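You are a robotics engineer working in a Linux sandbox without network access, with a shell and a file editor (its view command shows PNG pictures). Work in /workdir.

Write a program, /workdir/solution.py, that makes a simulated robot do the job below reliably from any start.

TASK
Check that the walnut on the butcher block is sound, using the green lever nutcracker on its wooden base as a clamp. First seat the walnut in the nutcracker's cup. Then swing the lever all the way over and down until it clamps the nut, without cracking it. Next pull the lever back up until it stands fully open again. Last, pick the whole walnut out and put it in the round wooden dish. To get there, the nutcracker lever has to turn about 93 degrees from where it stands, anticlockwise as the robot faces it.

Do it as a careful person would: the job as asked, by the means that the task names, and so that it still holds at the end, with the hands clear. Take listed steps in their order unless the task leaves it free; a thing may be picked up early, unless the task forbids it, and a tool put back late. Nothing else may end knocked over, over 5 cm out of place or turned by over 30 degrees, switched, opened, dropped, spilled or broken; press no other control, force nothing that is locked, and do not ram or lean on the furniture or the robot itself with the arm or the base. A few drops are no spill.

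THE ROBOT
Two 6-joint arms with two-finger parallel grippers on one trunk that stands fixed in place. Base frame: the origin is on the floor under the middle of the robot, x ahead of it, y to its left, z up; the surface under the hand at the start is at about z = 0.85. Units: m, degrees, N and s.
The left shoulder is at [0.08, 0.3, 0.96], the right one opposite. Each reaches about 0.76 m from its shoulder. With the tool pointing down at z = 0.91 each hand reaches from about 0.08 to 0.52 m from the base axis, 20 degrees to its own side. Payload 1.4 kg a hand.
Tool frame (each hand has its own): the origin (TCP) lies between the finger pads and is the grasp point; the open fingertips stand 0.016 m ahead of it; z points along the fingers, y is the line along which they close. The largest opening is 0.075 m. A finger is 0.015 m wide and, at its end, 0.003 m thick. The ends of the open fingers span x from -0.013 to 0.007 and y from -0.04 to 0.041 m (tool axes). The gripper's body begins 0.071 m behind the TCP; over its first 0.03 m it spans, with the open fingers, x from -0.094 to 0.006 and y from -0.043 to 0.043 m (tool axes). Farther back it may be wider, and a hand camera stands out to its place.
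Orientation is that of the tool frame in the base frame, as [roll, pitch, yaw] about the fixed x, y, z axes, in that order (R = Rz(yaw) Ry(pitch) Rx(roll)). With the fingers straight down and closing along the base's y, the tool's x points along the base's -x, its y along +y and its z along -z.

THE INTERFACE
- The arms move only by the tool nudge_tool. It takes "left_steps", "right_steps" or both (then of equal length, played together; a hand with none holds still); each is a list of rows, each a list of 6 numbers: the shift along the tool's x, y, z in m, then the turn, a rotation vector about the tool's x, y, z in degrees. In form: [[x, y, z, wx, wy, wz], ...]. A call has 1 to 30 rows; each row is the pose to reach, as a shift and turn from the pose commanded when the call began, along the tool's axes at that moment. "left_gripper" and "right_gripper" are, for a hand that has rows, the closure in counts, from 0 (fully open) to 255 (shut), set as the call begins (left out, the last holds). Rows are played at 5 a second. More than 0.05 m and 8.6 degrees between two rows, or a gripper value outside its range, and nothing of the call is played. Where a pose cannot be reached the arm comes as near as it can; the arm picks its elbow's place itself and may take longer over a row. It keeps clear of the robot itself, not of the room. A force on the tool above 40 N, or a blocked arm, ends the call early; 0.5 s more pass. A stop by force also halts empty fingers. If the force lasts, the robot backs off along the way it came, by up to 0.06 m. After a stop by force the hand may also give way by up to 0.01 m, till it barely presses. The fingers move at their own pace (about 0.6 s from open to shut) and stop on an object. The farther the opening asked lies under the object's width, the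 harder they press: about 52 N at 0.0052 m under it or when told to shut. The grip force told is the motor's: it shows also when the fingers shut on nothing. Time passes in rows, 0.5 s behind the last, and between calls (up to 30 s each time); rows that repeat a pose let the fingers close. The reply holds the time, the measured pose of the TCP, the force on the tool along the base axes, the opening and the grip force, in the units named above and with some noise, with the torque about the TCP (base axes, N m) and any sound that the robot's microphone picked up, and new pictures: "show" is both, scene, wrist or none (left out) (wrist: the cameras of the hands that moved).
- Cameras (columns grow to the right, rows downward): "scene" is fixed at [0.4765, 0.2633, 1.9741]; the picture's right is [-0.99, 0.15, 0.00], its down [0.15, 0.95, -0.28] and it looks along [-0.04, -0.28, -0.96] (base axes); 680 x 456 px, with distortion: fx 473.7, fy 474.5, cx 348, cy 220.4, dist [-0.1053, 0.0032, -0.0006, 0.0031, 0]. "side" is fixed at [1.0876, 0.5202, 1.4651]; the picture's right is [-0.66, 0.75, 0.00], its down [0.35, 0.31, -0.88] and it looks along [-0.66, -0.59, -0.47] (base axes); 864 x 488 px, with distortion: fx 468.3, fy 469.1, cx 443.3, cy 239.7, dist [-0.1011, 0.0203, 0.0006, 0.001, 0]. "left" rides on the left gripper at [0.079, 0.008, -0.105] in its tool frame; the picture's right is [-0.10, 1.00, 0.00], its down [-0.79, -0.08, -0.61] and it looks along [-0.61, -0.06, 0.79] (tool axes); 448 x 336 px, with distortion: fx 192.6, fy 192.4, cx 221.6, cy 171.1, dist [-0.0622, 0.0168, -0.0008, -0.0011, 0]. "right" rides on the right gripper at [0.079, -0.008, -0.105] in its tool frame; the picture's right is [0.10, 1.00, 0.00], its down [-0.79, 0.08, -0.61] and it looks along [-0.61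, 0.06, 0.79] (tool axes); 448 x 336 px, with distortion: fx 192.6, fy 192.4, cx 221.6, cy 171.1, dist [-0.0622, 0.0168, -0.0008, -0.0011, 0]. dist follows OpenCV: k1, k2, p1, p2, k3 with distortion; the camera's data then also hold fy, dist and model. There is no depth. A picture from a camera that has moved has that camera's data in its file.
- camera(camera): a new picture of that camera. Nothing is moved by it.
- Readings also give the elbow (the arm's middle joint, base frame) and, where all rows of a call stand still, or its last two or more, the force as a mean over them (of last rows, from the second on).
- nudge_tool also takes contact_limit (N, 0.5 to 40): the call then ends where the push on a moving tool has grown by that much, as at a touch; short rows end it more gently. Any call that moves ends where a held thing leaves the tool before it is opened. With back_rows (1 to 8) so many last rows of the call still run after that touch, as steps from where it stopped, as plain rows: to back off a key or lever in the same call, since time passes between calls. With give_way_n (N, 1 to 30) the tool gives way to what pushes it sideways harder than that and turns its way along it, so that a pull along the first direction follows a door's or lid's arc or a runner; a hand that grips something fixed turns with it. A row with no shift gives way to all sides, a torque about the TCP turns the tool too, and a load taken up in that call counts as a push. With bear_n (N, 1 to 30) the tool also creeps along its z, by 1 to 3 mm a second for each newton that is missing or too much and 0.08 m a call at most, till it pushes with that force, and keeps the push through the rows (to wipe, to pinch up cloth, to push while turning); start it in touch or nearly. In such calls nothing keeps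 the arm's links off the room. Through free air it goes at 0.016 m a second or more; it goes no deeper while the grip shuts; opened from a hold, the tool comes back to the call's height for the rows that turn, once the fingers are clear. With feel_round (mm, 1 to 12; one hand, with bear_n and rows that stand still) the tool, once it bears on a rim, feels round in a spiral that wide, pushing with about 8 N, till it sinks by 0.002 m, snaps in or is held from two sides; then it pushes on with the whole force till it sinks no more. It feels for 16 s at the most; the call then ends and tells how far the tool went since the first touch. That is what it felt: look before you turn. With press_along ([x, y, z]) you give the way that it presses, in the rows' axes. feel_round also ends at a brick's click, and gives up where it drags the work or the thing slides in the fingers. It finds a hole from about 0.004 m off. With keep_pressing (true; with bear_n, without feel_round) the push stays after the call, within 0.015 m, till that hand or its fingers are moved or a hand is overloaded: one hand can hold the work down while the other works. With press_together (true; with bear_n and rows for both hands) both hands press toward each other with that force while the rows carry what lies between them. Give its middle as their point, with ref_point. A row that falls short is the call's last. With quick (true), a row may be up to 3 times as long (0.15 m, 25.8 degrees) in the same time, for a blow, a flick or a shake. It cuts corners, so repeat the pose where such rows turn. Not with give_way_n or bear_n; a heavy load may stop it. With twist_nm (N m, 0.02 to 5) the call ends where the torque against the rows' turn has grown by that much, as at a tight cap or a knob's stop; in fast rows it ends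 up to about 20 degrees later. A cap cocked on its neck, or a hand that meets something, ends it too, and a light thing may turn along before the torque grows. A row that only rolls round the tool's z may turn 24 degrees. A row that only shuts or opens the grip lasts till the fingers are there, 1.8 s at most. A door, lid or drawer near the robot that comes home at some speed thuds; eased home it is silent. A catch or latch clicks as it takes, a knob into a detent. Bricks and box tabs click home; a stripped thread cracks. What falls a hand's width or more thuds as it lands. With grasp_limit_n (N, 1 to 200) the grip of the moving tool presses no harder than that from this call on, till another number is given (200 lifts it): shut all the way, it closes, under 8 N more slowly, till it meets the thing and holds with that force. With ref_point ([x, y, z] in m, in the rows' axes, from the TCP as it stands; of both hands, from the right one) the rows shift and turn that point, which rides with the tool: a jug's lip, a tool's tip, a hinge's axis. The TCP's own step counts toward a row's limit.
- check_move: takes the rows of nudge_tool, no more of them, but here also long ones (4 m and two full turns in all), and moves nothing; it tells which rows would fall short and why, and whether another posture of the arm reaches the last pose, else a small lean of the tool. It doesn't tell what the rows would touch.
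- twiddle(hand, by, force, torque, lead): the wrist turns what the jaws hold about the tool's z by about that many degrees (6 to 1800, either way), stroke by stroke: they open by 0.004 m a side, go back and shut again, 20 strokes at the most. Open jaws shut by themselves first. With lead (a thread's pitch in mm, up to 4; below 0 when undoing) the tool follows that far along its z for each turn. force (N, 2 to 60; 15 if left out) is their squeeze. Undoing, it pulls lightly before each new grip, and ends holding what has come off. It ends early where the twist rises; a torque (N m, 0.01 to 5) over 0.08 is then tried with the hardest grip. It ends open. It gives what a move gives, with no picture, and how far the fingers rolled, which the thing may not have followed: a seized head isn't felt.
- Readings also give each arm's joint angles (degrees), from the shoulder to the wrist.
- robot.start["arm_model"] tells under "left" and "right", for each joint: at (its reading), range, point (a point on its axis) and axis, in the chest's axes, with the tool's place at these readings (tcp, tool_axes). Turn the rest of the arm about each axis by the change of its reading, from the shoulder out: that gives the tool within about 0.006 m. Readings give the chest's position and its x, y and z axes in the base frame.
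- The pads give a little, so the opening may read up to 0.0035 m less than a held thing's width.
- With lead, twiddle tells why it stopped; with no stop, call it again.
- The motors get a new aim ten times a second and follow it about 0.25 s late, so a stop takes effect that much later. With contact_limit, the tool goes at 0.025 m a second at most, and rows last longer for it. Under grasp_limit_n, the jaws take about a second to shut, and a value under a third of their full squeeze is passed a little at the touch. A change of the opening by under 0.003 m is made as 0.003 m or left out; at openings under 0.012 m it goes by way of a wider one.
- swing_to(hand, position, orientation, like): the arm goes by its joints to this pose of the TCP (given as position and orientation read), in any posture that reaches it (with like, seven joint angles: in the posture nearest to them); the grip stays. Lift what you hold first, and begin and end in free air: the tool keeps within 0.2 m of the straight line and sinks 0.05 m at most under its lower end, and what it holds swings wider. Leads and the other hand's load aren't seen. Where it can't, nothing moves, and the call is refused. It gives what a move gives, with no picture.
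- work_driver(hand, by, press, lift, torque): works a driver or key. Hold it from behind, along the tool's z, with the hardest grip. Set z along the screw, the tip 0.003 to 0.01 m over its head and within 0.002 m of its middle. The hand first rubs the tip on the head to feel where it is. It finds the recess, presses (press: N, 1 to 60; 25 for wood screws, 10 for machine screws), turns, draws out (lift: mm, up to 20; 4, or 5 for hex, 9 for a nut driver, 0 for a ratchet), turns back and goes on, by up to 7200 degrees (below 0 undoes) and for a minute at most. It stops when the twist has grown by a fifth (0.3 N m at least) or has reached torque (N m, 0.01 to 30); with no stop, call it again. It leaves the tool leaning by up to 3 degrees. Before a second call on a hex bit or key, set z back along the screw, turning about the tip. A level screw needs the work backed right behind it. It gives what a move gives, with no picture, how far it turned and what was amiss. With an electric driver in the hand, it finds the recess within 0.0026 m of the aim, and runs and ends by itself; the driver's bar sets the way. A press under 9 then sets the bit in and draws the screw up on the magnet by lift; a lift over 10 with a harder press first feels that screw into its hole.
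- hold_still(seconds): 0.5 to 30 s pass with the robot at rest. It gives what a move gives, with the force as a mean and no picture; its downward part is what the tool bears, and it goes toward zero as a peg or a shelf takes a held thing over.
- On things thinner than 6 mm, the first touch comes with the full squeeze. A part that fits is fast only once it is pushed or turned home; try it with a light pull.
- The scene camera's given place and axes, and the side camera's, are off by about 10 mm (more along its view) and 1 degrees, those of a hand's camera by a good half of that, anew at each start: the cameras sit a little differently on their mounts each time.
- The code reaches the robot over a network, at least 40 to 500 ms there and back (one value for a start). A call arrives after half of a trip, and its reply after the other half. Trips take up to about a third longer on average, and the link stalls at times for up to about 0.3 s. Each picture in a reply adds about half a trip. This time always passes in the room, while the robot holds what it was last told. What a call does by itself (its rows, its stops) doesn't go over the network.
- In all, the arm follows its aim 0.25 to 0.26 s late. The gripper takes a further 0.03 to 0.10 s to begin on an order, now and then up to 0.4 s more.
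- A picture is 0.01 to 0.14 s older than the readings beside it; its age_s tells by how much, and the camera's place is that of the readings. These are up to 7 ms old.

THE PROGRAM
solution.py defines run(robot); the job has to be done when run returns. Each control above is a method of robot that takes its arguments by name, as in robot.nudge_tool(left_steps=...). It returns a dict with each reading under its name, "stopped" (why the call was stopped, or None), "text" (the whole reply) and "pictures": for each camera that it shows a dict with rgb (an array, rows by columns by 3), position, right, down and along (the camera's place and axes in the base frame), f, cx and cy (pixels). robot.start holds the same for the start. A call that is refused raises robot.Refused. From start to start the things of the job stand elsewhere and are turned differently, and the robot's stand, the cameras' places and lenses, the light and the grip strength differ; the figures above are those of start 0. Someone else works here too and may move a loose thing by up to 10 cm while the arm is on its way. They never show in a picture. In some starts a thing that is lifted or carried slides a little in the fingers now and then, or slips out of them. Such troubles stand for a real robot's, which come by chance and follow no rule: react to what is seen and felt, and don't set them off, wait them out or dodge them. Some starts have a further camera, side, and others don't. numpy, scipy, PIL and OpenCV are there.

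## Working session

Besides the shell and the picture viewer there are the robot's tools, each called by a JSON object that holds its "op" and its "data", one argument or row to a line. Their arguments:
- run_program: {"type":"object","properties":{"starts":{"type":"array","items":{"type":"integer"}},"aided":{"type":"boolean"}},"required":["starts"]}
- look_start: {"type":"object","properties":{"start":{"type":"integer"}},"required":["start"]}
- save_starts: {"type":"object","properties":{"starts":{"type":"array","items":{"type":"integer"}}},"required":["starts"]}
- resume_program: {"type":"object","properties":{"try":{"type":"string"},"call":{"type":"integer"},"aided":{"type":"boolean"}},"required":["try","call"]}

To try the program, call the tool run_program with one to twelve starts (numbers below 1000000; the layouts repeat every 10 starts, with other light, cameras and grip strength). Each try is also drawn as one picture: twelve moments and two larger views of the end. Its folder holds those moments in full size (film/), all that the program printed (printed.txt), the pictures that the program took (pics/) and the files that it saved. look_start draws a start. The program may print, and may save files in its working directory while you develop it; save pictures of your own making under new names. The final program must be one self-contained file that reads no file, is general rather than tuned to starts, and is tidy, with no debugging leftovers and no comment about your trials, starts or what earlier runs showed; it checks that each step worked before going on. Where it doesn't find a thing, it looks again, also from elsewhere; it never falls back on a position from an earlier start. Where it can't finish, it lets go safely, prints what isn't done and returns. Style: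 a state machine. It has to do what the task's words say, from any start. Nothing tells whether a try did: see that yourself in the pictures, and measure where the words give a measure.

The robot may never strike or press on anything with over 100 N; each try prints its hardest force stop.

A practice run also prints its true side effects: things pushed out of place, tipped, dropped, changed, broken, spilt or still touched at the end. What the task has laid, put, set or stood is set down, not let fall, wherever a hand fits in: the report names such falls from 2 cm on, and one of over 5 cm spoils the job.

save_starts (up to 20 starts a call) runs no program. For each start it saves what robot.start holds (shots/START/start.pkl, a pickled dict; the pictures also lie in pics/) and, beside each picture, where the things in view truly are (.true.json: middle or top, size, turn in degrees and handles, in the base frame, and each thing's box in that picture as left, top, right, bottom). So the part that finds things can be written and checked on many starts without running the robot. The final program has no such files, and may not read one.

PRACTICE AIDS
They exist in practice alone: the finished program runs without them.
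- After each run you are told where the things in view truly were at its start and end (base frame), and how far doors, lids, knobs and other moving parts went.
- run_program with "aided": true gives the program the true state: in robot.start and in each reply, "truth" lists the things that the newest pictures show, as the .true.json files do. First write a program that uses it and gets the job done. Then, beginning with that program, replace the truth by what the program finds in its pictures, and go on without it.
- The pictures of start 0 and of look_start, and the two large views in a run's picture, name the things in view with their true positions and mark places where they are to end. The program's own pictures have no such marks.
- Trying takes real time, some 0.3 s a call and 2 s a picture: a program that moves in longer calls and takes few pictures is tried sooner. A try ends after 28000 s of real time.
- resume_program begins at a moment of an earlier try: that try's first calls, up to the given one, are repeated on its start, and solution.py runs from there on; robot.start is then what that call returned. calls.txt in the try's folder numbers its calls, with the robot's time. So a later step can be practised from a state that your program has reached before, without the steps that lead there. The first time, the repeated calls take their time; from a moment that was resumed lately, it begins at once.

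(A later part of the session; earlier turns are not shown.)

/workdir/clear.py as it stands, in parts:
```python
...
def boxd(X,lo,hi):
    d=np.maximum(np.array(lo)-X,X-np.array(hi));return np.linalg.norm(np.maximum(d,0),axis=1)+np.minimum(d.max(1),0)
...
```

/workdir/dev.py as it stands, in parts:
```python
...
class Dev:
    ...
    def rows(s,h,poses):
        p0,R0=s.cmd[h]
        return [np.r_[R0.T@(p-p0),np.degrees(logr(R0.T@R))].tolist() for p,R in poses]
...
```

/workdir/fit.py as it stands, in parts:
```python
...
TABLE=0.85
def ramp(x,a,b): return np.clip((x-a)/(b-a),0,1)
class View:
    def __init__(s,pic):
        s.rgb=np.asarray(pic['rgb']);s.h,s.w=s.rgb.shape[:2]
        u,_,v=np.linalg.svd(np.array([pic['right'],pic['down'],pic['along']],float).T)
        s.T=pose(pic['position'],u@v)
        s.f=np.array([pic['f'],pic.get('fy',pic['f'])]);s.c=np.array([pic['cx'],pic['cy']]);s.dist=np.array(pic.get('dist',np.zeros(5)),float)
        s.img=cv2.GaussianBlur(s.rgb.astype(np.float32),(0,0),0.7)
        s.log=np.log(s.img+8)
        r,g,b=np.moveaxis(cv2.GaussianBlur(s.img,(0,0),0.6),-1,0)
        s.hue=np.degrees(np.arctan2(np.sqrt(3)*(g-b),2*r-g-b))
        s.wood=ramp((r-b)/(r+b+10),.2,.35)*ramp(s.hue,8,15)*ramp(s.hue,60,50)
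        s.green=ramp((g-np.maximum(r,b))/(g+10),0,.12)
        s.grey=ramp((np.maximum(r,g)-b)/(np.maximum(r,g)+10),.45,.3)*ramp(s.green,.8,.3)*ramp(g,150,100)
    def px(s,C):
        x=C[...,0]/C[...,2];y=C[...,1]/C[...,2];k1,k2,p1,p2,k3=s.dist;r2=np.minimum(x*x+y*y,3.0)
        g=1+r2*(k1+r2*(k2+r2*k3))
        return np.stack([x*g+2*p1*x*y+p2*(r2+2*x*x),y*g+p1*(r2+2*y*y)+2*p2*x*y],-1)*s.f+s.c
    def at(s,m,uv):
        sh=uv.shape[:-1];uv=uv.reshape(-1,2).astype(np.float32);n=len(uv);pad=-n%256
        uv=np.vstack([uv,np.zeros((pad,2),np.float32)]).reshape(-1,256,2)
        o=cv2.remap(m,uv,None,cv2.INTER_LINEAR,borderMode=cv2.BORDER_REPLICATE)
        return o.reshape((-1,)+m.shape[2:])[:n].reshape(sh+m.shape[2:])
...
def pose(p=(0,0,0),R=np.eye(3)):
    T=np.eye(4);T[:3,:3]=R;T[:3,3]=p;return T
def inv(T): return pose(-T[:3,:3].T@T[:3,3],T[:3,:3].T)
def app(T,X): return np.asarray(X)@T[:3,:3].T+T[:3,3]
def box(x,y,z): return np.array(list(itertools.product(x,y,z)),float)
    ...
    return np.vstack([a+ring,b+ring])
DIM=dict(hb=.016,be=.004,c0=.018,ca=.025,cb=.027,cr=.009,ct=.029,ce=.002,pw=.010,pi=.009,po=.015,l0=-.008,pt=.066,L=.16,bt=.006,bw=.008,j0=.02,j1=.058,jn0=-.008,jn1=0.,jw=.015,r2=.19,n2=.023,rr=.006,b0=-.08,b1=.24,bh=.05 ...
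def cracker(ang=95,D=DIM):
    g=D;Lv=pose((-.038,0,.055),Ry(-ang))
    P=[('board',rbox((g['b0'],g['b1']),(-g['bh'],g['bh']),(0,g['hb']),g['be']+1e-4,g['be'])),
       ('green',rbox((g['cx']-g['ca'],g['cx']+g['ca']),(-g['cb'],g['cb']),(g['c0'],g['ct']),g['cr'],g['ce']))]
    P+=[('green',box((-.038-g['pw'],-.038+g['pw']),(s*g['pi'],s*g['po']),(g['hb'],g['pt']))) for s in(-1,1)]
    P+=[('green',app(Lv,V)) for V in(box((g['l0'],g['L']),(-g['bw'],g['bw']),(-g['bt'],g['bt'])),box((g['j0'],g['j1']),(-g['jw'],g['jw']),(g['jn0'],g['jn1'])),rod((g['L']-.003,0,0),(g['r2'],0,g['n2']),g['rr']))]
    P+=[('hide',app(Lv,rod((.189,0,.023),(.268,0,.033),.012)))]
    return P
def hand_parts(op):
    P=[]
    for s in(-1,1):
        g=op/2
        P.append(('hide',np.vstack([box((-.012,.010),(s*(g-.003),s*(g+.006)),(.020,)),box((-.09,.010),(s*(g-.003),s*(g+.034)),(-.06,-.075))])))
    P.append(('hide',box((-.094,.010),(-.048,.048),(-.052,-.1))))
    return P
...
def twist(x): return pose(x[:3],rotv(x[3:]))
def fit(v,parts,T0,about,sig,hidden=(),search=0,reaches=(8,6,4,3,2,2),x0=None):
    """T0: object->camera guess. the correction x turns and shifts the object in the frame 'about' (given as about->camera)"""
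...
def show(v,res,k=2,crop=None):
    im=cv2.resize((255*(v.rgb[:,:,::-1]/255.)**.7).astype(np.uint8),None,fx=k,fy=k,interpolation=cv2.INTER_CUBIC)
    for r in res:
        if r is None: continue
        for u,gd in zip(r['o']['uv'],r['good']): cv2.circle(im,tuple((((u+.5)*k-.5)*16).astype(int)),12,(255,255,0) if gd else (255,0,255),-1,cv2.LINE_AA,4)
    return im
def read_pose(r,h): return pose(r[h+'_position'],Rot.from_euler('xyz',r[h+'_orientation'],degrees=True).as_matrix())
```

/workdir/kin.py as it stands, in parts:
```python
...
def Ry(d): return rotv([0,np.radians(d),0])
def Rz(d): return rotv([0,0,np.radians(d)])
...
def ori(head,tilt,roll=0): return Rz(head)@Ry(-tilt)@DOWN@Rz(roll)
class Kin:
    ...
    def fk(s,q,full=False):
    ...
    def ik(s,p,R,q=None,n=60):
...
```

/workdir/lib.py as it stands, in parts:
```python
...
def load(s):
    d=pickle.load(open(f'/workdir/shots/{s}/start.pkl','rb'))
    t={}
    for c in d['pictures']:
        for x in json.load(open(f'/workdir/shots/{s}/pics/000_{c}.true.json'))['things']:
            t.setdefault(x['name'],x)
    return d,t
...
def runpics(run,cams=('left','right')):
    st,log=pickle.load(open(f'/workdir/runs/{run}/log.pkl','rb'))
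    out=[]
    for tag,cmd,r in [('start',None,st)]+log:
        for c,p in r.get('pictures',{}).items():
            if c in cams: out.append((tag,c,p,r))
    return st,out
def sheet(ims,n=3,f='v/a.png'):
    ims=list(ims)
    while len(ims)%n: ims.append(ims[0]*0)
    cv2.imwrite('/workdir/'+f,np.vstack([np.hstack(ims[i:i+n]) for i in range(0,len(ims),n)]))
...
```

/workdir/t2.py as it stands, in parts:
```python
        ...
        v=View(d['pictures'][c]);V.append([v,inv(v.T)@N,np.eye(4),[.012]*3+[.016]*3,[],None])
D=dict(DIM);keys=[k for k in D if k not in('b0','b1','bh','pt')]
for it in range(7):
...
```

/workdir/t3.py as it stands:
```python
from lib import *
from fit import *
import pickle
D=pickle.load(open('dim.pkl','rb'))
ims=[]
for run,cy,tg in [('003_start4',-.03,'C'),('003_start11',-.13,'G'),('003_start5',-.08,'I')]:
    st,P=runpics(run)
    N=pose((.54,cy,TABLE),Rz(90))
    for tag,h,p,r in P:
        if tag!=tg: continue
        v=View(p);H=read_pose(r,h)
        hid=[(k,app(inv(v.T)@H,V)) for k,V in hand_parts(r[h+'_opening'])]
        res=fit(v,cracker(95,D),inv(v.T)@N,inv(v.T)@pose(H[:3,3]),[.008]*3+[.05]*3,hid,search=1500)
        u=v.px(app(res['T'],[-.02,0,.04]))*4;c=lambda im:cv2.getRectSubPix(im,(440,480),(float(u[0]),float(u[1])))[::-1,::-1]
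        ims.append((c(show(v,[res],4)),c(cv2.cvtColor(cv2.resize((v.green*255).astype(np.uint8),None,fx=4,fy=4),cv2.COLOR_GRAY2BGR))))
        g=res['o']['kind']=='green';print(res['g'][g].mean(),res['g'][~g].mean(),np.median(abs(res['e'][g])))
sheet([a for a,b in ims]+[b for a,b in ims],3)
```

View /workdir/v/a.png

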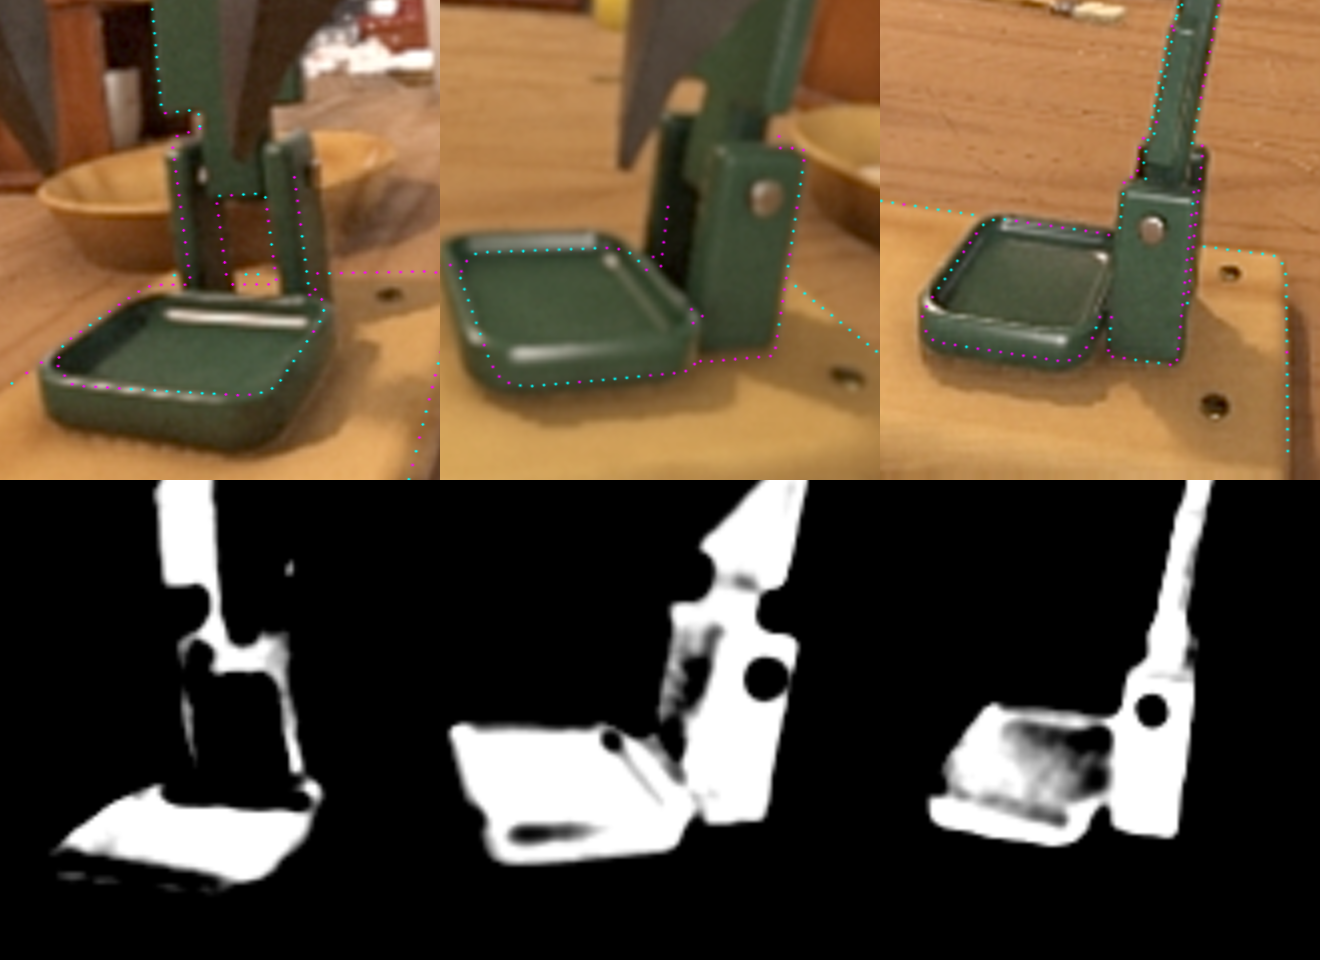

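```bash
cd /workdir; python3 - <<'EOF'
s=open('fit.py').read()
s=s.replace("        s.green=ramp((g-np.maximum(r,b))/(g+10),0,.12)\n","""        a=s.log[...,1]-s.log[...,0];wd=(s.wood>.9)&(r>70);s.a0=np.median(a[wd]) if wd.sum()>500 else -.45
        s.green=ramp(a-s.a0,.18,.5)*ramp(s.img[...,1],190,130)*(.5+.5*ramp(s.log[...,1]-s.log[...,2],0,.15))
""")
s=s.replace("        s.grey=ramp((np.maximum(r,g)-b)/(np.maximum(r,g)+10),.45,.3)*ramp(s.green,.8,.3)*ramp(g,150,100)","        s.grey=ramp((r-b)/(r+10),.45,.25)*ramp(g,150,100)")
s=s.replace("ce=.002,","ce=.002,").replace("def cracker(ang=95,D=DIM):","def cracker(ang=95,D=DIM):")
open('fit.py','w').write(s)
EOF
sed -i "s/keys=\[k for k in D if k not in('b0','b1','bh','pt')\]/keys=[k for k in D if k not in('b0','b1','bh','pt','cx')]/" t2.py; python3 t2.py; python3 t3.py
```

```text
0 84 0.701 {'hb': 16.2, 'be': 4.7, 'c0': 17.8, 'ca': 24.9, 'cb': 27.0, 'cr': 8.8, 'ct': 29.1, 'ce': 2.3, 'pw': 10.2, 'pi': 10.3, 'po': 15.4, 'l0': -5.9, 'L': 157.1, 'bt': 5.9, 'bw': 7.8, 'j0': 19.3, 'j1': 57.9, 'jn0': -7.0, 'jn1': -0.5, 'jw': 16.6, 'r2': 187.6, 'n2': 26.5, 'rr': 5.8}
1 84 0.73 
2 84 0.749 
3 84 0.759 {'hb': 16.7, 'be': 5.6, 'c0': 16.6, 'ca': 25.1, 'cb': 26.8, 'cr': 8.6, 'ct': 29.8, 'ce': 3.3, 'pw': 10.6, 'pi': 11.1, 'po': 16.3, 'l0': -4.8, 'L': 148.3, 'bt': 5.8, 'bw': 7.5, 'j0': 18.7, 'j1': 57.8, 'jn0': -5.7, 'jn1': 0.6, 'jw': 18.8, 'r2': 184.8, 'n2': 29.7, 'rr': 5.7}
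4 84 0.762 
5 84 0.765 
6 84 0.766 {'hb': 16.7, 'be': 5.6, 'c0': 16.0, 'ca': 25.2, 'cb': 26.6, 'cr': 8.9, 'ct': 30.0, 'ce': 3.4, 'pw': 10.6, 'pi': 11.1, 'po': 16.5, 'l0': -5.0, 'L': 146.7, 'bt': 5.7, 'bw': 7.5, 'j0': 18.6, 'j1': 57.5, 'jn0': -5.6, 'jn1': 1.0, 'jw': 19.0, 'r2': 184.1, 'n2': 30.7, 'rr': 5.6}
[0.3 0.3 0.5 0.2 0.2 0.6 0.4 0.9 0.2 0.2 0.2 0.4 0.7 0.1 0.1 0.4 0.5 0.2 0.3 0.2 3.2 2.5 0.2]
0.58753276 0.70748067 0.44410098076952187
0.6329179 0.7361706 0.27963186568246146
0.8200405 0.8353902 0.3225514496836336
```

View /workdir/v/a.png

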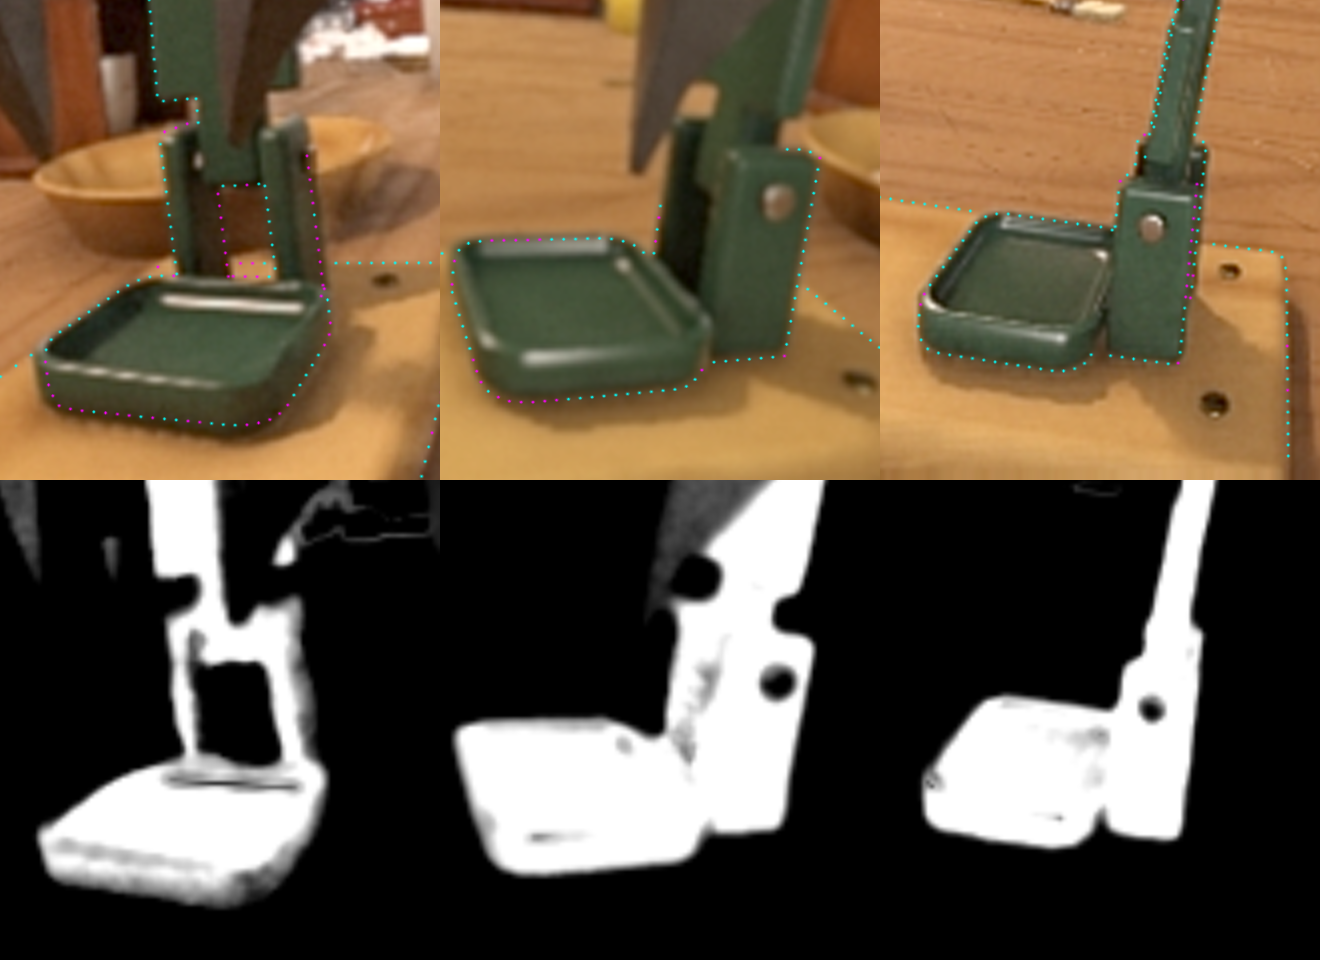

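```bash
cd /workdir; python3 - <<'EOF'
s=open('fit.py').read()
import re
s=re.sub(r"DIM=dict\(.*\)\n","DIM=dict(hb=.0167,be=.0055,c0=.016,ca=.0252,cb=.0267,cr=.009,ct=.030,ce=.0033,pw=.0106,pi=.011,po=.0165,l0=-.005,pt=.066,L=.147,bt=.0057,bw=.0075,j0=.0186,j1=.0575,jn0=-.0057,jn1=.001,jw=.019,r2=.184,n2=.0307,rr=.0056,b0=-.08,b1=.24,bh=.05,cx=0.)\n",s)
open('fit.py','w').write(s)
EOF
cat > t4.py <<'EOF'
from lib import *
from fit import *
from clear import seg,boxd
def fingers(g):
    P=[]
    for d in np.arange(0,.0851,.004):
        lo=np.interp(d,[0,.05,.068,.085],[-.008,-.056,-.094,-.094]);th=np.interp(d,[0,.035,.075,.085],[.003,.011,.029,.029])
        for x in np.linspace(.006,lo,max(3,int((.006-lo)/.004))):
            for s in(-1,1):
                for t in(0,th/2,th): P.append((x,s*(g+t),.016-d))
    for x in np.linspace(-.094,.006,20):
        for y in np.linspace(-.043,.043,10): P+= [(x,y,-.071),(x,y,-.1)]
    return np.array(P)
def gap(X):
    Lv=inv(pose((-.038,0,.055),Ry(-95)));Y=app(Lv,X)
    return np.minimum.reduce([boxd(X,(-.0486,-.0165,0),(-.0274,.0165,.066)),boxd(Y,(.0186,-.019,-.006),(.0575,.019,.001)),boxd(Y,(-.005,-.0075,-.006),(.147,.0075,.006))]).min()
d,t=load(0)
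print('gap mm by heading (rows) and tilt; opening .042 | .05')
for head in range(-90,61,10):
    s=''
    for g in(.021,.025):
      for tilt in (30,40,45,50,55,60):
        R=ori(head,tilt);H=pose(np.array([0,0,.0355])-R@[.001,0,.012],R)
        X=app(pose(R=Rz(-90))@H,fingers(g));s+=' %5.1f'%(gap(X)*1000)
      s+=' |'
    for h,cy in(('left',-.03),('left',-.13),('right',-.03),('right',-.08),('right',-.13)):
        k=Kin(d,h);ok=[tl for tl in range(25,66,1) if (lambda q,e:e<1e-3 and np.degrees(q[2])>30)(*k.ik(np.array([.54,cy,.8855])-ori(head,tl)@[.001,0,.012],ori(head,tl)))]
        s+=' %s%.2f:%s'%(h[0],cy,min(ok) if ok else '--')
    print('%4d'%head,s)
EOF
python3 t4.py
```

```text
gap mm by heading (rows) and tilt; opening .042 | .05
 -90   -0.1  15.8  18.8  19.1  19.5  20.0 |  -0.1  18.2  20.1  20.4  20.8  21.2 | l-0.03:44 l-0.13:59 r-0.03:-- r-0.08:-- r-0.13:--
 -80   -0.5   9.2  14.9  15.3  15.7  16.2 |  -0.5  12.4  15.5  15.8  16.2  16.6 | l-0.03:37 l-0.13:51 r-0.03:-- r-0.08:-- r-0.13:--
 -70   -2.9   3.3  10.9  11.3  11.7  12.2 |  -2.5   5.4  10.9  11.3  11.7  12.1 | l-0.03:33 l-0.13:46 r-0.03:-- r-0.08:-- r-0.13:--
 -60   -5.9   2.0   6.7   7.7   8.1   8.5 |  -5.5   0.0   6.3   6.6   7.0   7.5 | l-0.03:31 l-0.13:44 r-0.03:-- r-0.08:-- r-0.13:29
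 -50   -3.5  -1.8   2.5   4.7   5.5   5.9 |  -4.6  -0.4   1.5   2.5   2.9   3.3 | l-0.03:29 l-0.13:42 r-0.03:-- r-0.08:43 r-0.13:25
 -40   -5.8  -5.2   0.0   2.1   3.6   3.9 |  -6.6  -4.9  -2.5  -1.0   0.5   0.8 | l-0.03:29 l-0.13:42 r-0.03:50 r-0.08:27 r-0.13:25
 -30   -5.8  -3.8  -1.2   0.2   1.4   2.6 |  -7.6  -5.6  -4.4  -3.2  -2.1  -0.9 | l-0.03:29 l-0.13:43 r-0.03:34 r-0.08:25 r-0.13:25
 -20   -5.9  -5.8  -5.1  -2.8  -0.0   0.8 |  -7.5  -5.6  -4.8  -4.1  -3.7  -3.0 | l-0.03:29 l-0.13:45 r-0.03:29 r-0.08:25 r-0.13:25
 -10   -5.8  -5.4  -5.9  -5.6  -1.4  -0.6 |  -6.4  -5.6  -5.8  -4.6  -4.3  -3.9 | l-0.03:31 l-0.13:48 r-0.03:26 r-0.08:25 r-0.13:25
   0   -5.9  -5.5  -6.0  -5.5  -5.5  -3.3 |  -7.0  -6.6  -6.1  -6.1  -6.1  -5.9 | l-0.03:33 l-0.13:53 r-0.03:25 r-0.08:25 r-0.13:25
  10   -5.9  -6.0  -5.7  -6.1  -5.7  -5.6 |  -8.6  -8.6  -8.6  -8.5  -8.0  -7.8 | l-0.03:36 l-0.13:63 r-0.03:25 r-0.08:25 r-0.13:25
  20   -8.3  -8.3  -8.3  -8.5  -8.0  -8.4 | -10.5 -10.3 -10.4 -10.4 -10.4 -10.6 | l-0.03:43 l-0.13:-- r-0.03:25 r-0.08:25 r-0.13:25
  30   -8.8 -10.6  -9.8 -10.6 -10.2 -10.6 | -10.6 -10.3 -10.4 -10.3 -10.3 -10.6 | l-0.03:58 l-0.13:-- r-0.03:25 r-0.08:25 r-0.13:25
  40   -8.4 -10.6  -9.9 -10.6 -10.4 -10.3 |  -7.8  -9.7 -10.5  -9.7 -10.6 -10.3 | l-0.03:-- l-0.13:-- r-0.03:25 r-0.08:25 r-0.13:25
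  50   -5.3  -8.5  -9.8 -10.2 -10.3 -10.2 |  -5.6  -8.6  -8.8  -9.9 -10.3 -10.1 | l-0.03:-- l-0.13:-- r-0.03:25 r-0.08:25 r-0.13:25
  60   -5.9  -6.1  -8.2  -9.8 -10.1 -10.4 |  -5.1  -6.2  -8.6  -9.4  -9.8  -9.9 | l-0.03:-- l-0.13:-- r-0.03:25 r-0.08:25 r-0.13:25
```

```bash
cd /workdir; cat >> fit.py <<'EOF'
FD=dict(z0=.016,x0=.006,w0=-.007,t0=.002,i0=0.,z1=-.019,x1=.006,w1=-.042,t1=.011,i1=0.,z2=-.055,x2=.006,t2=.028,w2=-.06)
def finger_parts(op,F=FD):
    P=[];f=F
    for s in(-1,1):
        g=op/2
        sec=lambda z,x,w,i,t:[(x,s*(g+i),z),(x,s*(g+t),z),(w,s*(g+i),z),(w,s*(g+i+.002),z)]
        a=sec(f['z0'],f['x0'],f['w0'],f['i0'],f['t0']);b=sec(f['z1'],f['x1'],f['w1'],f['i1'],f['t1']);c=sec(f['z2'],f['x2'],f['w2'],f['i1'],f['t2'])
        P+=[('finger',np.array(a+b)),('finger',np.array(b+c))]
    P.append(('hide',box((-.094,.012),(-.08,.08),(-.047,-.085))))
    return P
EOF
sed -i "s/elif k=='finger': out\[m\]=.*/elif k=='finger': out[m]=np.clip(v.at(v.grey,i)-v.at(v.grey,o),0,1)*v.at(v.wood,o)/" fit.py
cat > t5.py <<'EOF'
from lib import *
from fit import *
import pickle
np.set_printoptions(precision=1,suppress=True,linewidth=150)
V=[]
SIG=[.005]*3+[.009]*3
for s in range(20):
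    d,t=load(s)
    for h in('left','right'):
        v=View(d['pictures'][h]);V.append([v,inv(v.T)@read_pose(d,h),d[h+'_opening'],None,(s,h)])
D=dict(FD);keys=[k for k in D if k not in('z2',)]
for it in range(7):
    S=np.diag([1/(.0005 if k in('i0',) else .003)**2 for k in keys]);g=S@np.array([FD[k]-D[k] for k in keys]);tot=[];R=[]
    for u in V:
        v,T0,op,x0,_=u;ab=np.eye(4)
        parts=finger_parts(op,D);dP=[finger_parts(op,{**D,k:D[k]+1e-4}) for k in keys]
        res=fit(v,parts,T0,ab,SIG,(),search=1500 if it<3 else 0,x0=None if it<3 else x0,reaches=(8,6,4,3) if it<3 else (3,2));R.append(res)
        u[3]=res['x'];o=res['o'];T=res['T'];k,i,j,t=o['ref'].T;k=k.astype(int);i=i.astype(int);j=j.astype(int)
        off=np.r_[0,np.cumsum([len(p[1]) for p in parts])]
        def pts(P):
            A=np.vstack([p[1] for p in P]);return A[off[k]+i]*(1-t[:,None])+A[off[k]+j]*t[:,None]
        u0=v.px(app(T,o['X']))
        B=np.stack([((v.px(app(T,pts(P)))-u0)*o['n']).sum(1)/1e-4 for P in dP],1)
        A=np.stack([((v.px(app(ab@twist(res['x']+1e-5*e)@inv(ab)@T0,o['X']))-u0)*o['n']).sum(1)/1e-5 for e in np.eye(6)],1)
        e=((res['target']-u0)*o['n']).sum(1);w=res['g']/(1+(e/(1.5 if it<4 else .8))**2)**2*.5
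        W=np.diag(1/np.array(SIG)**2);Haa=np.linalg.inv(A.T@(A*w[:,None])+W);Hab=A.T@(B*w[:,None])
        S+=B.T@(B*w[:,None])-Hab.T@Haa@Hab;g+=B.T@(w*e)-Hab.T@Haa@(A.T@(w*e)-W@res['x']);tot.append(res['good'].mean())
    dd=np.linalg.solve(S,g)
    for k,x in zip(keys,dd): D[k]+=x
    print(it,len(tot),np.mean(tot).round(3),np.min(tot).round(2),{k:round(float(D[k])*1000,1) for k in keys} if it in(0,3,6) else '')
print(np.sqrt(np.diag(np.linalg.inv(S)))*1000)
X=np.array([r['x'] for r in R])*np.r_[[1000]*3,[57.3]*3];print(X.mean(0),X.std(0),abs(X).max(0));print(np.sqrt(np.diag(R[0]['cov']))*np.r_[[1000]*3,[57.3]*3])
pickle.dump(D,open('fd.pkl','wb'))
sheet([show(V[i][0],[R[i]])[230:560,130:800] for i in list(np.argsort(tot)[:3])+[0,8,10]],2)
EOF
python3 t5.py
```

```text
0 40 0.552 0.23 {'z0': 15.0, 'x0': 7.1, 'w0': -6.4, 't0': 1.7, 'i0': 0.1, 'z1': -18.6, 'x1': 6.9, 'w1': -41.6, 't1': 10.1, 'i1': 1.7, 'x2': 7.1, 't2': 25.6, 'w2': -60.0}
1 40 0.572 0.18 
2 40 0.572 0.2 
3 40 0.572 0.25 {'z0': 15.3, 'x0': 7.1, 'w0': -5.7, 't0': 2.2, 'i0': 0.1, 'z1': -15.4, 'x1': 7.4, 'w1': -40.9, 't1': 8.1, 'i1': 2.5, 'x2': 7.4, 't2': 24.8, 'w2': -60.0}
4 40 0.573 0.23 
5 40 0.571 0.28 
6 40 0.579 0.24 {'z0': 15.2, 'x0': 6.9, 'w0': -5.4, 't0': 2.6, 'i0': -0.0, 'z1': -14.1, 'x1': 7.6, 'w1': -40.9, 't1': 7.4, 'i1': 2.8, 'x2': 7.3, 't2': 24.7, 'w2': -60.0}
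[1.4 1.  1.5 0.5 0.4 1.5 1.2 2.9 0.7 0.8 1.4 1.5 3. ]
[ 0.3 -0.5 -0.   0.  -0.  -0.1] [3.6 3.3 4.  0.1 0.1 0.1] [10.9  6.9  9.2  0.2  0.2  0.3]
[1.2 0.8 1.2 0.4 0.5 0.3]
```

View /workdir/v/a.png

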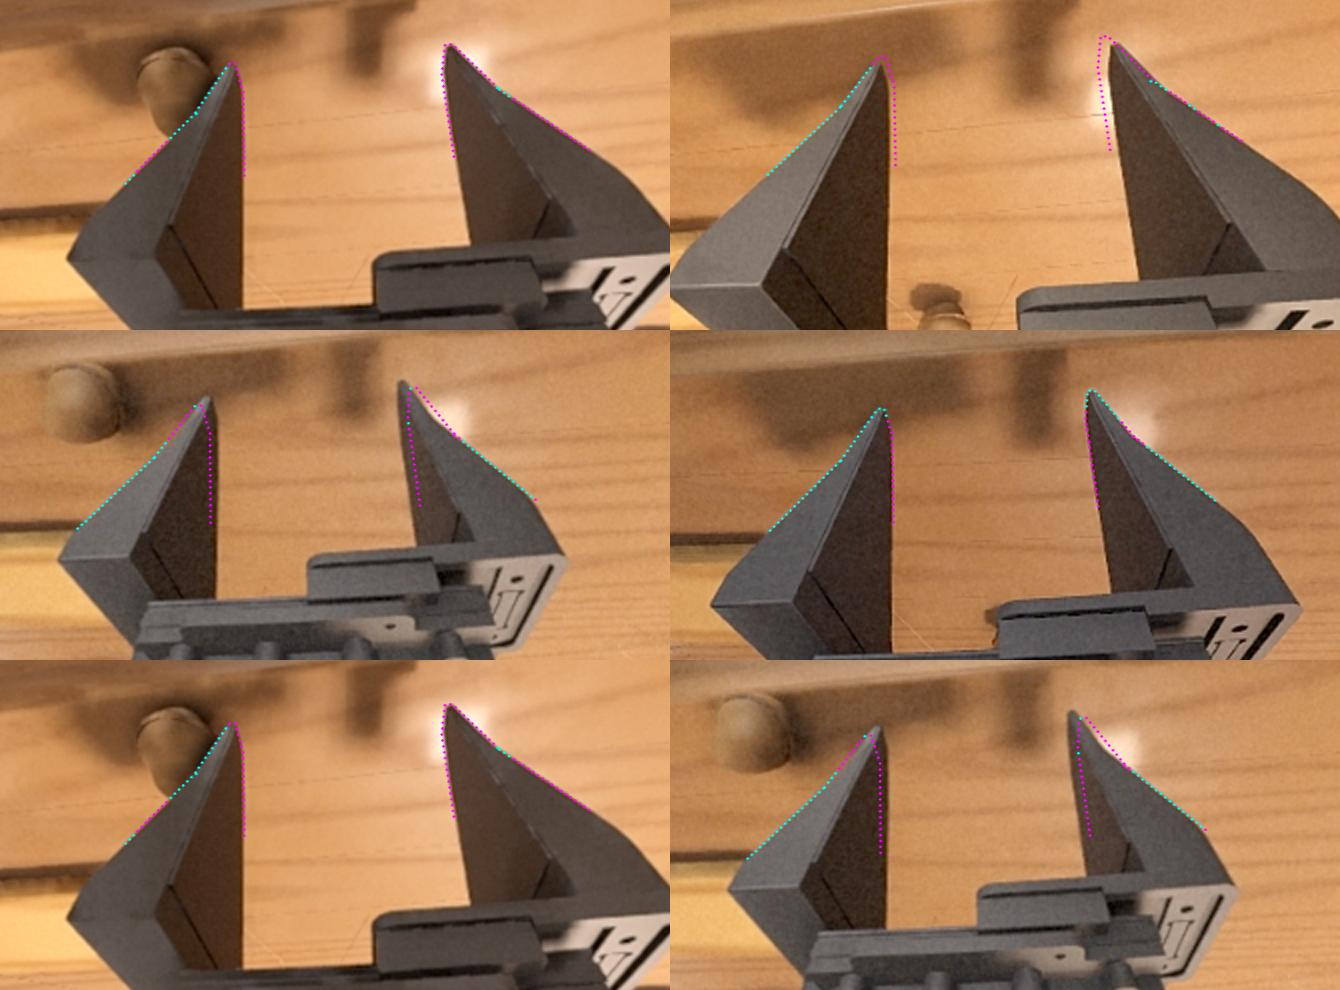

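```bash
cd /workdir; sed -i "s/elif k=='finger': out\[m\]=.*/elif k=='finger':\n            li,lo=v.at(v.log,i)[...,0],v.at(v.log,o)[...,0];out[m]=ramp(lo-li,.15,.6)*ramp(li,5.0,4.6)/" fit.py; python3 t5.py
```

```text
0 40 0.776 0.48 {'z0': 15.1, 'x0': 6.4, 'w0': -5.4, 't0': 1.8, 'i0': -0.0, 'z1': -19.5, 'x1': 6.6, 'w1': -39.3, 't1': 10.6, 'i1': 1.6, 'x2': 7.0, 't2': 25.4, 'w2': -60.0}
1 40 0.854 0.52 
2 40 0.861 0.53 
3 40 0.863 0.52 {'z0': 15.7, 'x0': 5.9, 'w0': -5.4, 't0': 2.5, 'i0': 0.0, 'z1': -15.8, 'x1': 6.7, 'w1': -35.6, 't1': 8.7, 'i1': 1.3, 'x2': 6.9, 't2': 25.2, 'w2': -60.0}
4 40 0.863 0.53 
5 40 0.86 0.5 
6 40 0.861 0.51 {'z0': 15.5, 'x0': 5.9, 'w0': -5.4, 't0': 2.8, 'i0': 0.0, 'z1': -13.8, 'x1': 6.8, 'w1': -34.5, 't1': 7.7, 'i1': 1.4, 'x2': 6.7, 't2': 25.1, 'w2': -60.0}
[1.3 0.9 1.  0.4 0.4 1.3 1.1 1.9 0.6 0.5 1.3 1.4 3. ]
[ 0.4 -0.7 -0.3  0.  -0.  -0.1] [3.6 3.4 7.2 0.1 0.1 0.2] [10.8  8.  16.6  0.3  0.4  0.4]
[1.2 0.8 0.7 0.4 0.4 0.3]
```

View /workdir/v/a.png

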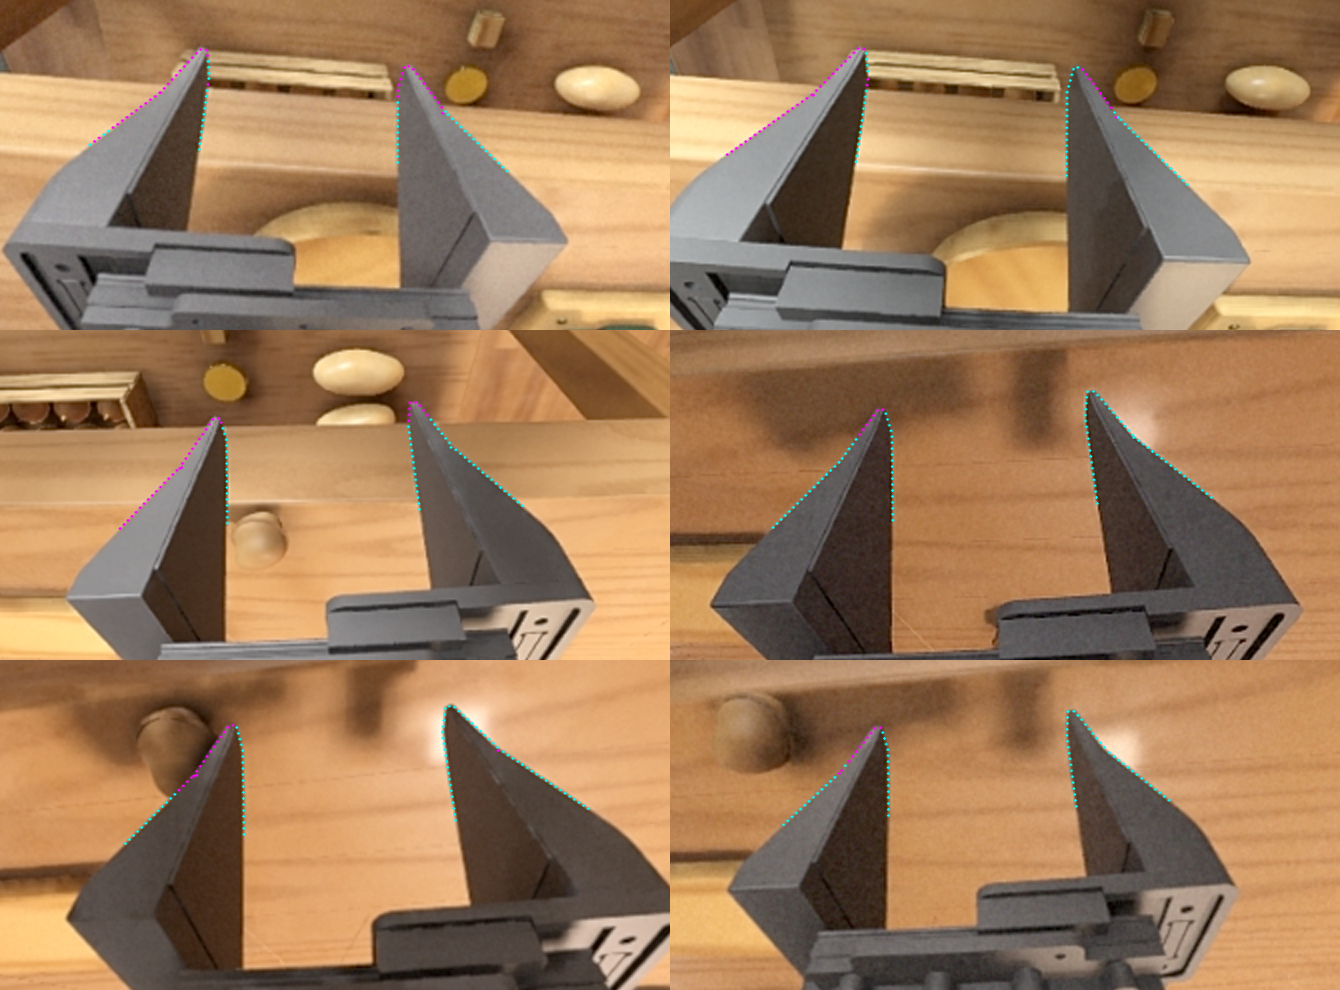

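```bash
cd /workdir; python3 - <<'EOF'
s=open('fit.py').read()
s=s.replace("out[m]=ramp(lo-li,.15,.6)*ramp(li,5.0,4.6)","out[m]=np.maximum(ramp(lo-li,.15,.6)*ramp(li,5.0,4.6),np.clip(v.at(v.grey,i)-v.at(v.grey,o),0,1)*v.at(v.wood,o))")
s=s.replace("s.grey=ramp((r-b)/(r+10),.45,.25)*ramp(g,150,100)","s.grey=ramp((r-b)/(r+10),.45,.2)*ramp(g,200,160)")
open('fit.py','w').write(s)
EOF
sed -i "s/SIG=.*/SIG=[.004,.004,.008]+[.009]*3/" t5.py; python3 t5.py | tail -4
cat > t6.py <<'EOF'
from lib import *
from fit import *
import time,sys,pickle
np.set_printoptions(precision=1,suppress=True,linewidth=170)
FD=pickle.load(open('fd.pkl','rb'));U=np.r_[[1000]*3,[57.3]*3]
for run,cy in [('003_start4',-.03),('003_start11',-.13),('003_start5',-.08)]:
  st,P=runpics(run)
  N=pose((.54,cy,TABLE),Rz(90))
  for hand in('left','right'):
    M=None;ms=[];k=Kin(st,hand);rows=[]
    for tag,h,p,r in P:
        if h!=hand or tag not in('start','nut0.11','nut0.07','A','K','F'): continue
        v=View(p);H=read_pose(r,h)
        res=fit(v,finger_parts(r[h+'_opening'],FD),inv(v.T)@H,np.eye(4),[.004,.004,.008]+[.009]*3,search=1500)
        ms.append(res['x']*U)
        if tag in('nut0.11','K'): M=res['T']
    print(run,hand,'mount',np.mean(ms,0),np.std(ms,0))
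    for tag,h,p,r in P:
        if h!=hand or tag in('start','J'): continue
        v=View(p);H=read_pose(r,h)
        hid=[(kk,app(M,V)) for kk,V in hand_parts(r[h+'_opening'])]
        T0=M@inv(H)
        res=fit(v,cracker(),T0@N,T0@pose(H[:3,3]),[.012]*3+[.05]*3,hid,search=3000)
        x=-res['x'];sd=np.sqrt(np.diag(res['cov']))
        q=np.radians(np.array(r[h+'_joint angles'])[k.J]);pp,RR,Pj,A,_=k.fk(q,True);J=np.vstack([np.cross(A,pp-Pj).T,A.T])
        rows.append((tag,x,res['cov'],J,H[:3,:3],sd,res['good'].mean()))
    Hs=np.eye(6)/.05**2;g=np.zeros(6)
    for tag,x,C,J,*_ in rows:
        W=np.linalg.inv(C+np.diag([.001**2]*3+[.005**2]*3));Hs+=J.T@W@J;g+=J.T@W@x
    dq=np.linalg.solve(Hs,g);print('   joint offsets',np.degrees(dq))
    for tag,x,C,J,R,sd,gd in rows:
        if sd[:3].max()<.0065: print('   %-8s'%tag,x*U,'sd',sd*U,'res',(x-J@dq)*U,'%.2f'%gd)
EOF
python3 t6.py
```

```text
6 40 0.969 0.87 {'z0': 16.2, 'x0': 5.9, 'w0': -5.7, 't0': 2.9, 'i0': 0.1, 'z1': -13.1, 'x1': 6.7, 'w1': -34.3, 't1': 7.7, 'i1': 1.4, 'x2': 7.0, 't2': 24.9, 'w2': -60.0}
[1.3 0.9 1.  0.4 0.4 1.3 1.  1.8 0.6 0.5 1.2 1.4 3. ]
[ 0.4 -0.5 -0.6  0.  -0.  -0.1] [3.5 3.3 7.3 0.2 0.2 0.2] [10.5  7.8 16.8  0.4  0.5  0.4]
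[1.2 0.7 0.6 0.4 0.4 0.2]
003_start4 left mount [ 8.9 -4.8 -3.8  0.   0.3 -0.2] [0.2 0.2 0.2 0.  0.  0. ]
   joint offsets [ 0.2 -2.4  3.9 -3.8  0.7 -0.4]
   nut0.11  [-8.6  1.4 -3.8 -0.7 -2.7  1. ] sd [4.7 2.8 5.7 0.8 0.7 0.9] res [-6.6 -0.3 -0.3 -1.  -0.3  1.1] 0.64
   nut0.07  [-1.2  2.5  4.   0.9 -2.5 -0.2] sd [5.1 2.6 4.8 0.6 0.6 1. ] res [ 1.7  0.7  7.2  0.6 -0.1 -0.1] 0.62
   A        [ 2.4 -0.   3.8  0.6 -1.7 -0.4] sd [2.  3.2 5.  0.8 1.2 0.6] res [ 2.1 -1.1  5.3  0.8  0.7 -0.2] 0.79
   E        [-3.1 -1.6  2.7  0.8 -2.5  0.3] sd [1.3 3.1 1.6 0.6 0.4 0.5] res [-2.3 -2.6  1.1  0.9  0.1  0.3] 0.76
   B        [-1.5 -2.8  1.9  0.5 -2.4  0.4] sd [1.6 2.  1.6 0.9 0.6 1. ] res [ 0.5 -4.4 -1.9  0.9  0.1  0.3] 0.62
   C        [-7.1 11.5  6.2 -0.  -2.5 -0.4] sd [1.7 1.6 1.3 0.7 0.5 1. ] res [-5.   9.8  1.5  0.4  0.  -0.5] 0.64
003_start4 right mount [-2.2  3.1  4.  -0.2 -0.2 -0.2] [0.1 0.4 0.2 0.  0.  0.1]
   joint offsets [ 1.  -1.6  1.1 -1.3 -1.3  1.1]
   F        [-9.1 11.4  6.8  3.1 -0.3 -0.4] sd [4.8 3.6 5.1 0.8 2.3 0.8] res [-2.8  1.  -0.1  0.8  0.2 -0.7] 0.59
   F2       [-16.    9.5   3.1   2.2  -2.8   3.1] sd [1.8 3.1 1.5 0.4 0.8 0.8] res [-8.9 -1.  -3.6 -0.6 -2.3  2.4] 0.51
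   G        [-8.6 13.3  3.6  2.4 -2.7 -0.7] sd [1.2 2.  0.8 0.3 0.5 0.7] res [-2.7  0.9 -4.4 -0.4 -2.  -1.5] 0.53
   H        [-5.3  7.5  5.   3.2 -1.7  1.4] sd [0.7 1.3 0.7 0.3 0.5 0.5] res [ 0.3 -5.1 -3.1  0.5 -0.9  0.6] 0.64
   I        [-6.1  9.2 12.3  2.4 -1.8  0.8] sd [2.8 1.  2.  0.2 0.9 0.6] res [ 0.1 -0.6  6.5 -0.2 -1.  -0.5] 0.67
003_start11 left mount [-0.2 -1.2 14.2  0.2 -0.1 -0. ] [0.1 0.1 0.1 0.  0.  0. ]
   joint offsets [-0.5 -3.7  6.6 -7.1 -2.2  0.5]
   nut0.11  [ 0.3 -2.1  6.6 -2.9 -3.9  0.2] sd [1.2 0.9 2.6 0.4 0.3 0.2] res [-2.7  1.4  4.4  0.4 -0.4  0.2] 0.86
   nut0.07  [ 2.1  4.9  6.6 -3.5 -3.8 -0.6] sd [1.4 1.3 2.7 0.4 0.5 0.2] res [ 0.8  7.9  4.3 -0.2 -0.2 -0.5] 0.82
   nut0.04  [ 3.1  4.9  4.3 -3.9 -3.5 -0.7] sd [2.  1.9 3.3 0.5 0.7 0.3] res [ 3.   7.5  1.7 -0.6  0.  -0.6] 0.77
   E        [-2.8 -4.2  9.  -2.9 -2.2  0.3] sd [0.9 2.9 1.1 0.5 0.4 0.3] res [-3.3 -2.2  1.2  0.8  0.3  0.7] 0.87
   B        [-4.2 -5.6  9.3 -2.8 -2.3  0.3] sd [1.  1.9 1.1 0.7 0.4 0.7] res [-3.5 -4.6 -1.7  1.1 -0.   1. ] 0.79
   C        [-4.6 -4.5  9.8 -3.  -2.4  0.3] sd [0.7 1.3 0.8 0.6 0.5 0.7] res [-4.1 -3.5 -2.1  0.9 -0.2  1.1] 0.80
003_start11 right mount [10.7 -0.6 -8.   0.2  0.5 -0.2] [0.2 0.1 0.2 0.  0.  0. ]
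   joint offsets [-1.6  3.4 -3.4  4.2 -1.5 -0. ]
   K        [-2.2 -0.1 -7.8  1.1  3.2 -1.9] sd [3.8 1.6 5.3 0.4 1.2 0.5] res [-0.7  4.8 -4.6  0.4 -1.1 -0.8] 0.70
   F        [ 2.5 -9.6 -7.9 -0.3  4.  -1. ] sd [2.2 4.3 4.1 1.1 1.2 1.1] res [ 2.6 -2.4 -1.1  0.2 -0.4  0.2] 0.90
   F2       [  5.2 -10.5 -13.5  -2.    3.6  -1.1] sd [1.1 1.9 1.5 0.3 0.6 0.5] res [ 1.3 -3.4 -1.3 -0.3 -0.4 -0.2] 0.92
   G        [  4.6  -9.9 -13.   -1.1   4.4  -0.1] sd [0.6 1.  1.2 0.5 0.6 0.5] res [ 1.5 -0.7  2.2  0.1  0.3  0.7] 0.90
   H        [  3.9  -9.1 -13.1  -1.3   4.3  -0.3] sd [0.9 1.  1.1 0.5 0.8 0.7] res [ 0.8  0.3  2.7 -0.1  0.1  0.5] 0.80
   I        [  5.5  -2.9 -17.8  -0.2   4.5   0.3] sd [1.2 0.6 1.7 0.1 0.6 0.3] res [ 0.8  2.4 -8.   0.6  0.3  0.7] 0.79
003_start5 left mount [-3.8 -5.6 16.5  0.2 -0.2 -0. ] [0.1 0.2 0.1 0.1 0.  0. ]
   joint offsets [-0.3  0.4 -0.4  0.6 -0.   0.2]
   nut0.11  [ 0.4  6.2  0.7 -0.3  0.5 -0.1] sd [5.2 3.  5.4 0.7 0.6 0.8] res [ 0.6  4.5  1.7 -0.4 -0.1 -0.6] 0.82
   nut0.07  [-0.2  7.9  0.4 -0.4  0.1 -0.2] sd [6.  2.7 5.  0.7 0.5 0.9] res [ 0.   6.2  1.5 -0.4 -0.5 -0.7] 0.87
   nut0.04  [-1.9  9.5  1.3 -0.2  0.1 -0. ] sd [6.2 2.2 4.1 0.5 0.5 1. ] res [-1.7  7.8  2.4 -0.2 -0.5 -0.5] 0.89
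   E        [-1.3  1.3 -2.8  0.2  0.7  0.3] sd [1.  3.2 1.2 0.5 0.5 0.3] res [-1.9 -1.2 -0.5  0.  -0.  -0.2] 0.78
   B        [ 0.4  1.9 -3.8  0.5  0.9  0.6] sd [1.3 2.2 1.3 0.8 0.7 0.7] res [-0.7 -0.6 -0.9  0.3  0.2  0.1] 0.77
   C        [ 1.9  1.  -3.7  0.5  1.1  0.3] sd [0.6 1.6 0.8 0.6 0.6 0.6] res [ 0.8 -1.6 -0.8  0.2  0.5 -0.1] 0.73
003_start5 right mount [-4.2 -0.2 -2.1  0.1 -0.1  0.1] [0.1 0.  0.1 0.  0.  0.1]
   joint offsets [ 0.3  1.  -1.3  1.4  1.6  0.4]
   F        [ 4.3 -4.6 -1.1 -1.3  0.6 -0.4] sd [1.9 2.1 3.2 0.5 1.  0.5] res [ 3.8 -2.   0.   0.5  0.5  0.1] 0.91
   F2       [ 2.3 -3.3  0.5 -1.7 -0.3 -0.9] sd [1.  1.8 0.9 0.3 0.4 0.4] res [ 1.2 -1.6  0.6 -0.1  0.  -0.2] 0.93
   G        [ 0.3 -1.2  0.6 -1.4  0.4 -0.1] sd [0.6 1.  1.1 0.4 0.6 0.5] res [-0.1  0.7  1.5  0.2  0.5  0.6] 0.91
   H        [ 0.  -0.7  0.3 -1.6  0.2 -0.4] sd [0.6 0.9 0.9 0.4 0.6 0.5] res [-0.4  1.2  1.4  0.   0.3  0.4] 0.87
   I        [ 0.5 -1.4 -3.1 -1.   0.7 -0.9] sd [1.4 0.5 1.6 0.1 0.5 0.3] res [-0.8  0.4 -2.8  0.1  0.3  0.3] 0.83
```

```bash
cd /workdir; cat > t3.py <<'EOF'
from lib import *
from fit import *
import pickle
FD=pickle.load(open('fd.pkl','rb'))
ims=[]
st,P=runpics('003_start4');N=pose((.54,-.03,TABLE),Rz(90));M={}
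for tag,h,p,r in P:
    v=View(p);H=read_pose(r,h)
    if tag=='start': M[h]=fit(v,finger_parts(r[h+'_opening'],FD),inv(v.T)@H,np.eye(4),[.004,.004,.008]+[.009]*3,search=1500)['T']
    if tag not in('C','G','F2'): continue
    hid=[(kk,app(M[h],V)) for kk,V in hand_parts(r[h+'_opening'])];T0=M[h]@inv(H)
    res=fit(v,cracker(),T0@N,T0@pose(H[:3,3]),[.012]*3+[.05]*3,hid,search=3000)
    ims+=[show(v,[res])[:340,100:800][::-1,::-1],cv2.cvtColor(cv2.resize(np.clip(128+(v.hue-30)*10,0,255).astype(np.uint8),None,fx=2,fy=2),cv2.COLOR_GRAY2BGR)[:340,100:800][::-1,::-1]]
sheet(ims,2)
EOF
python3 t3.py
```

```text
(no output)
```

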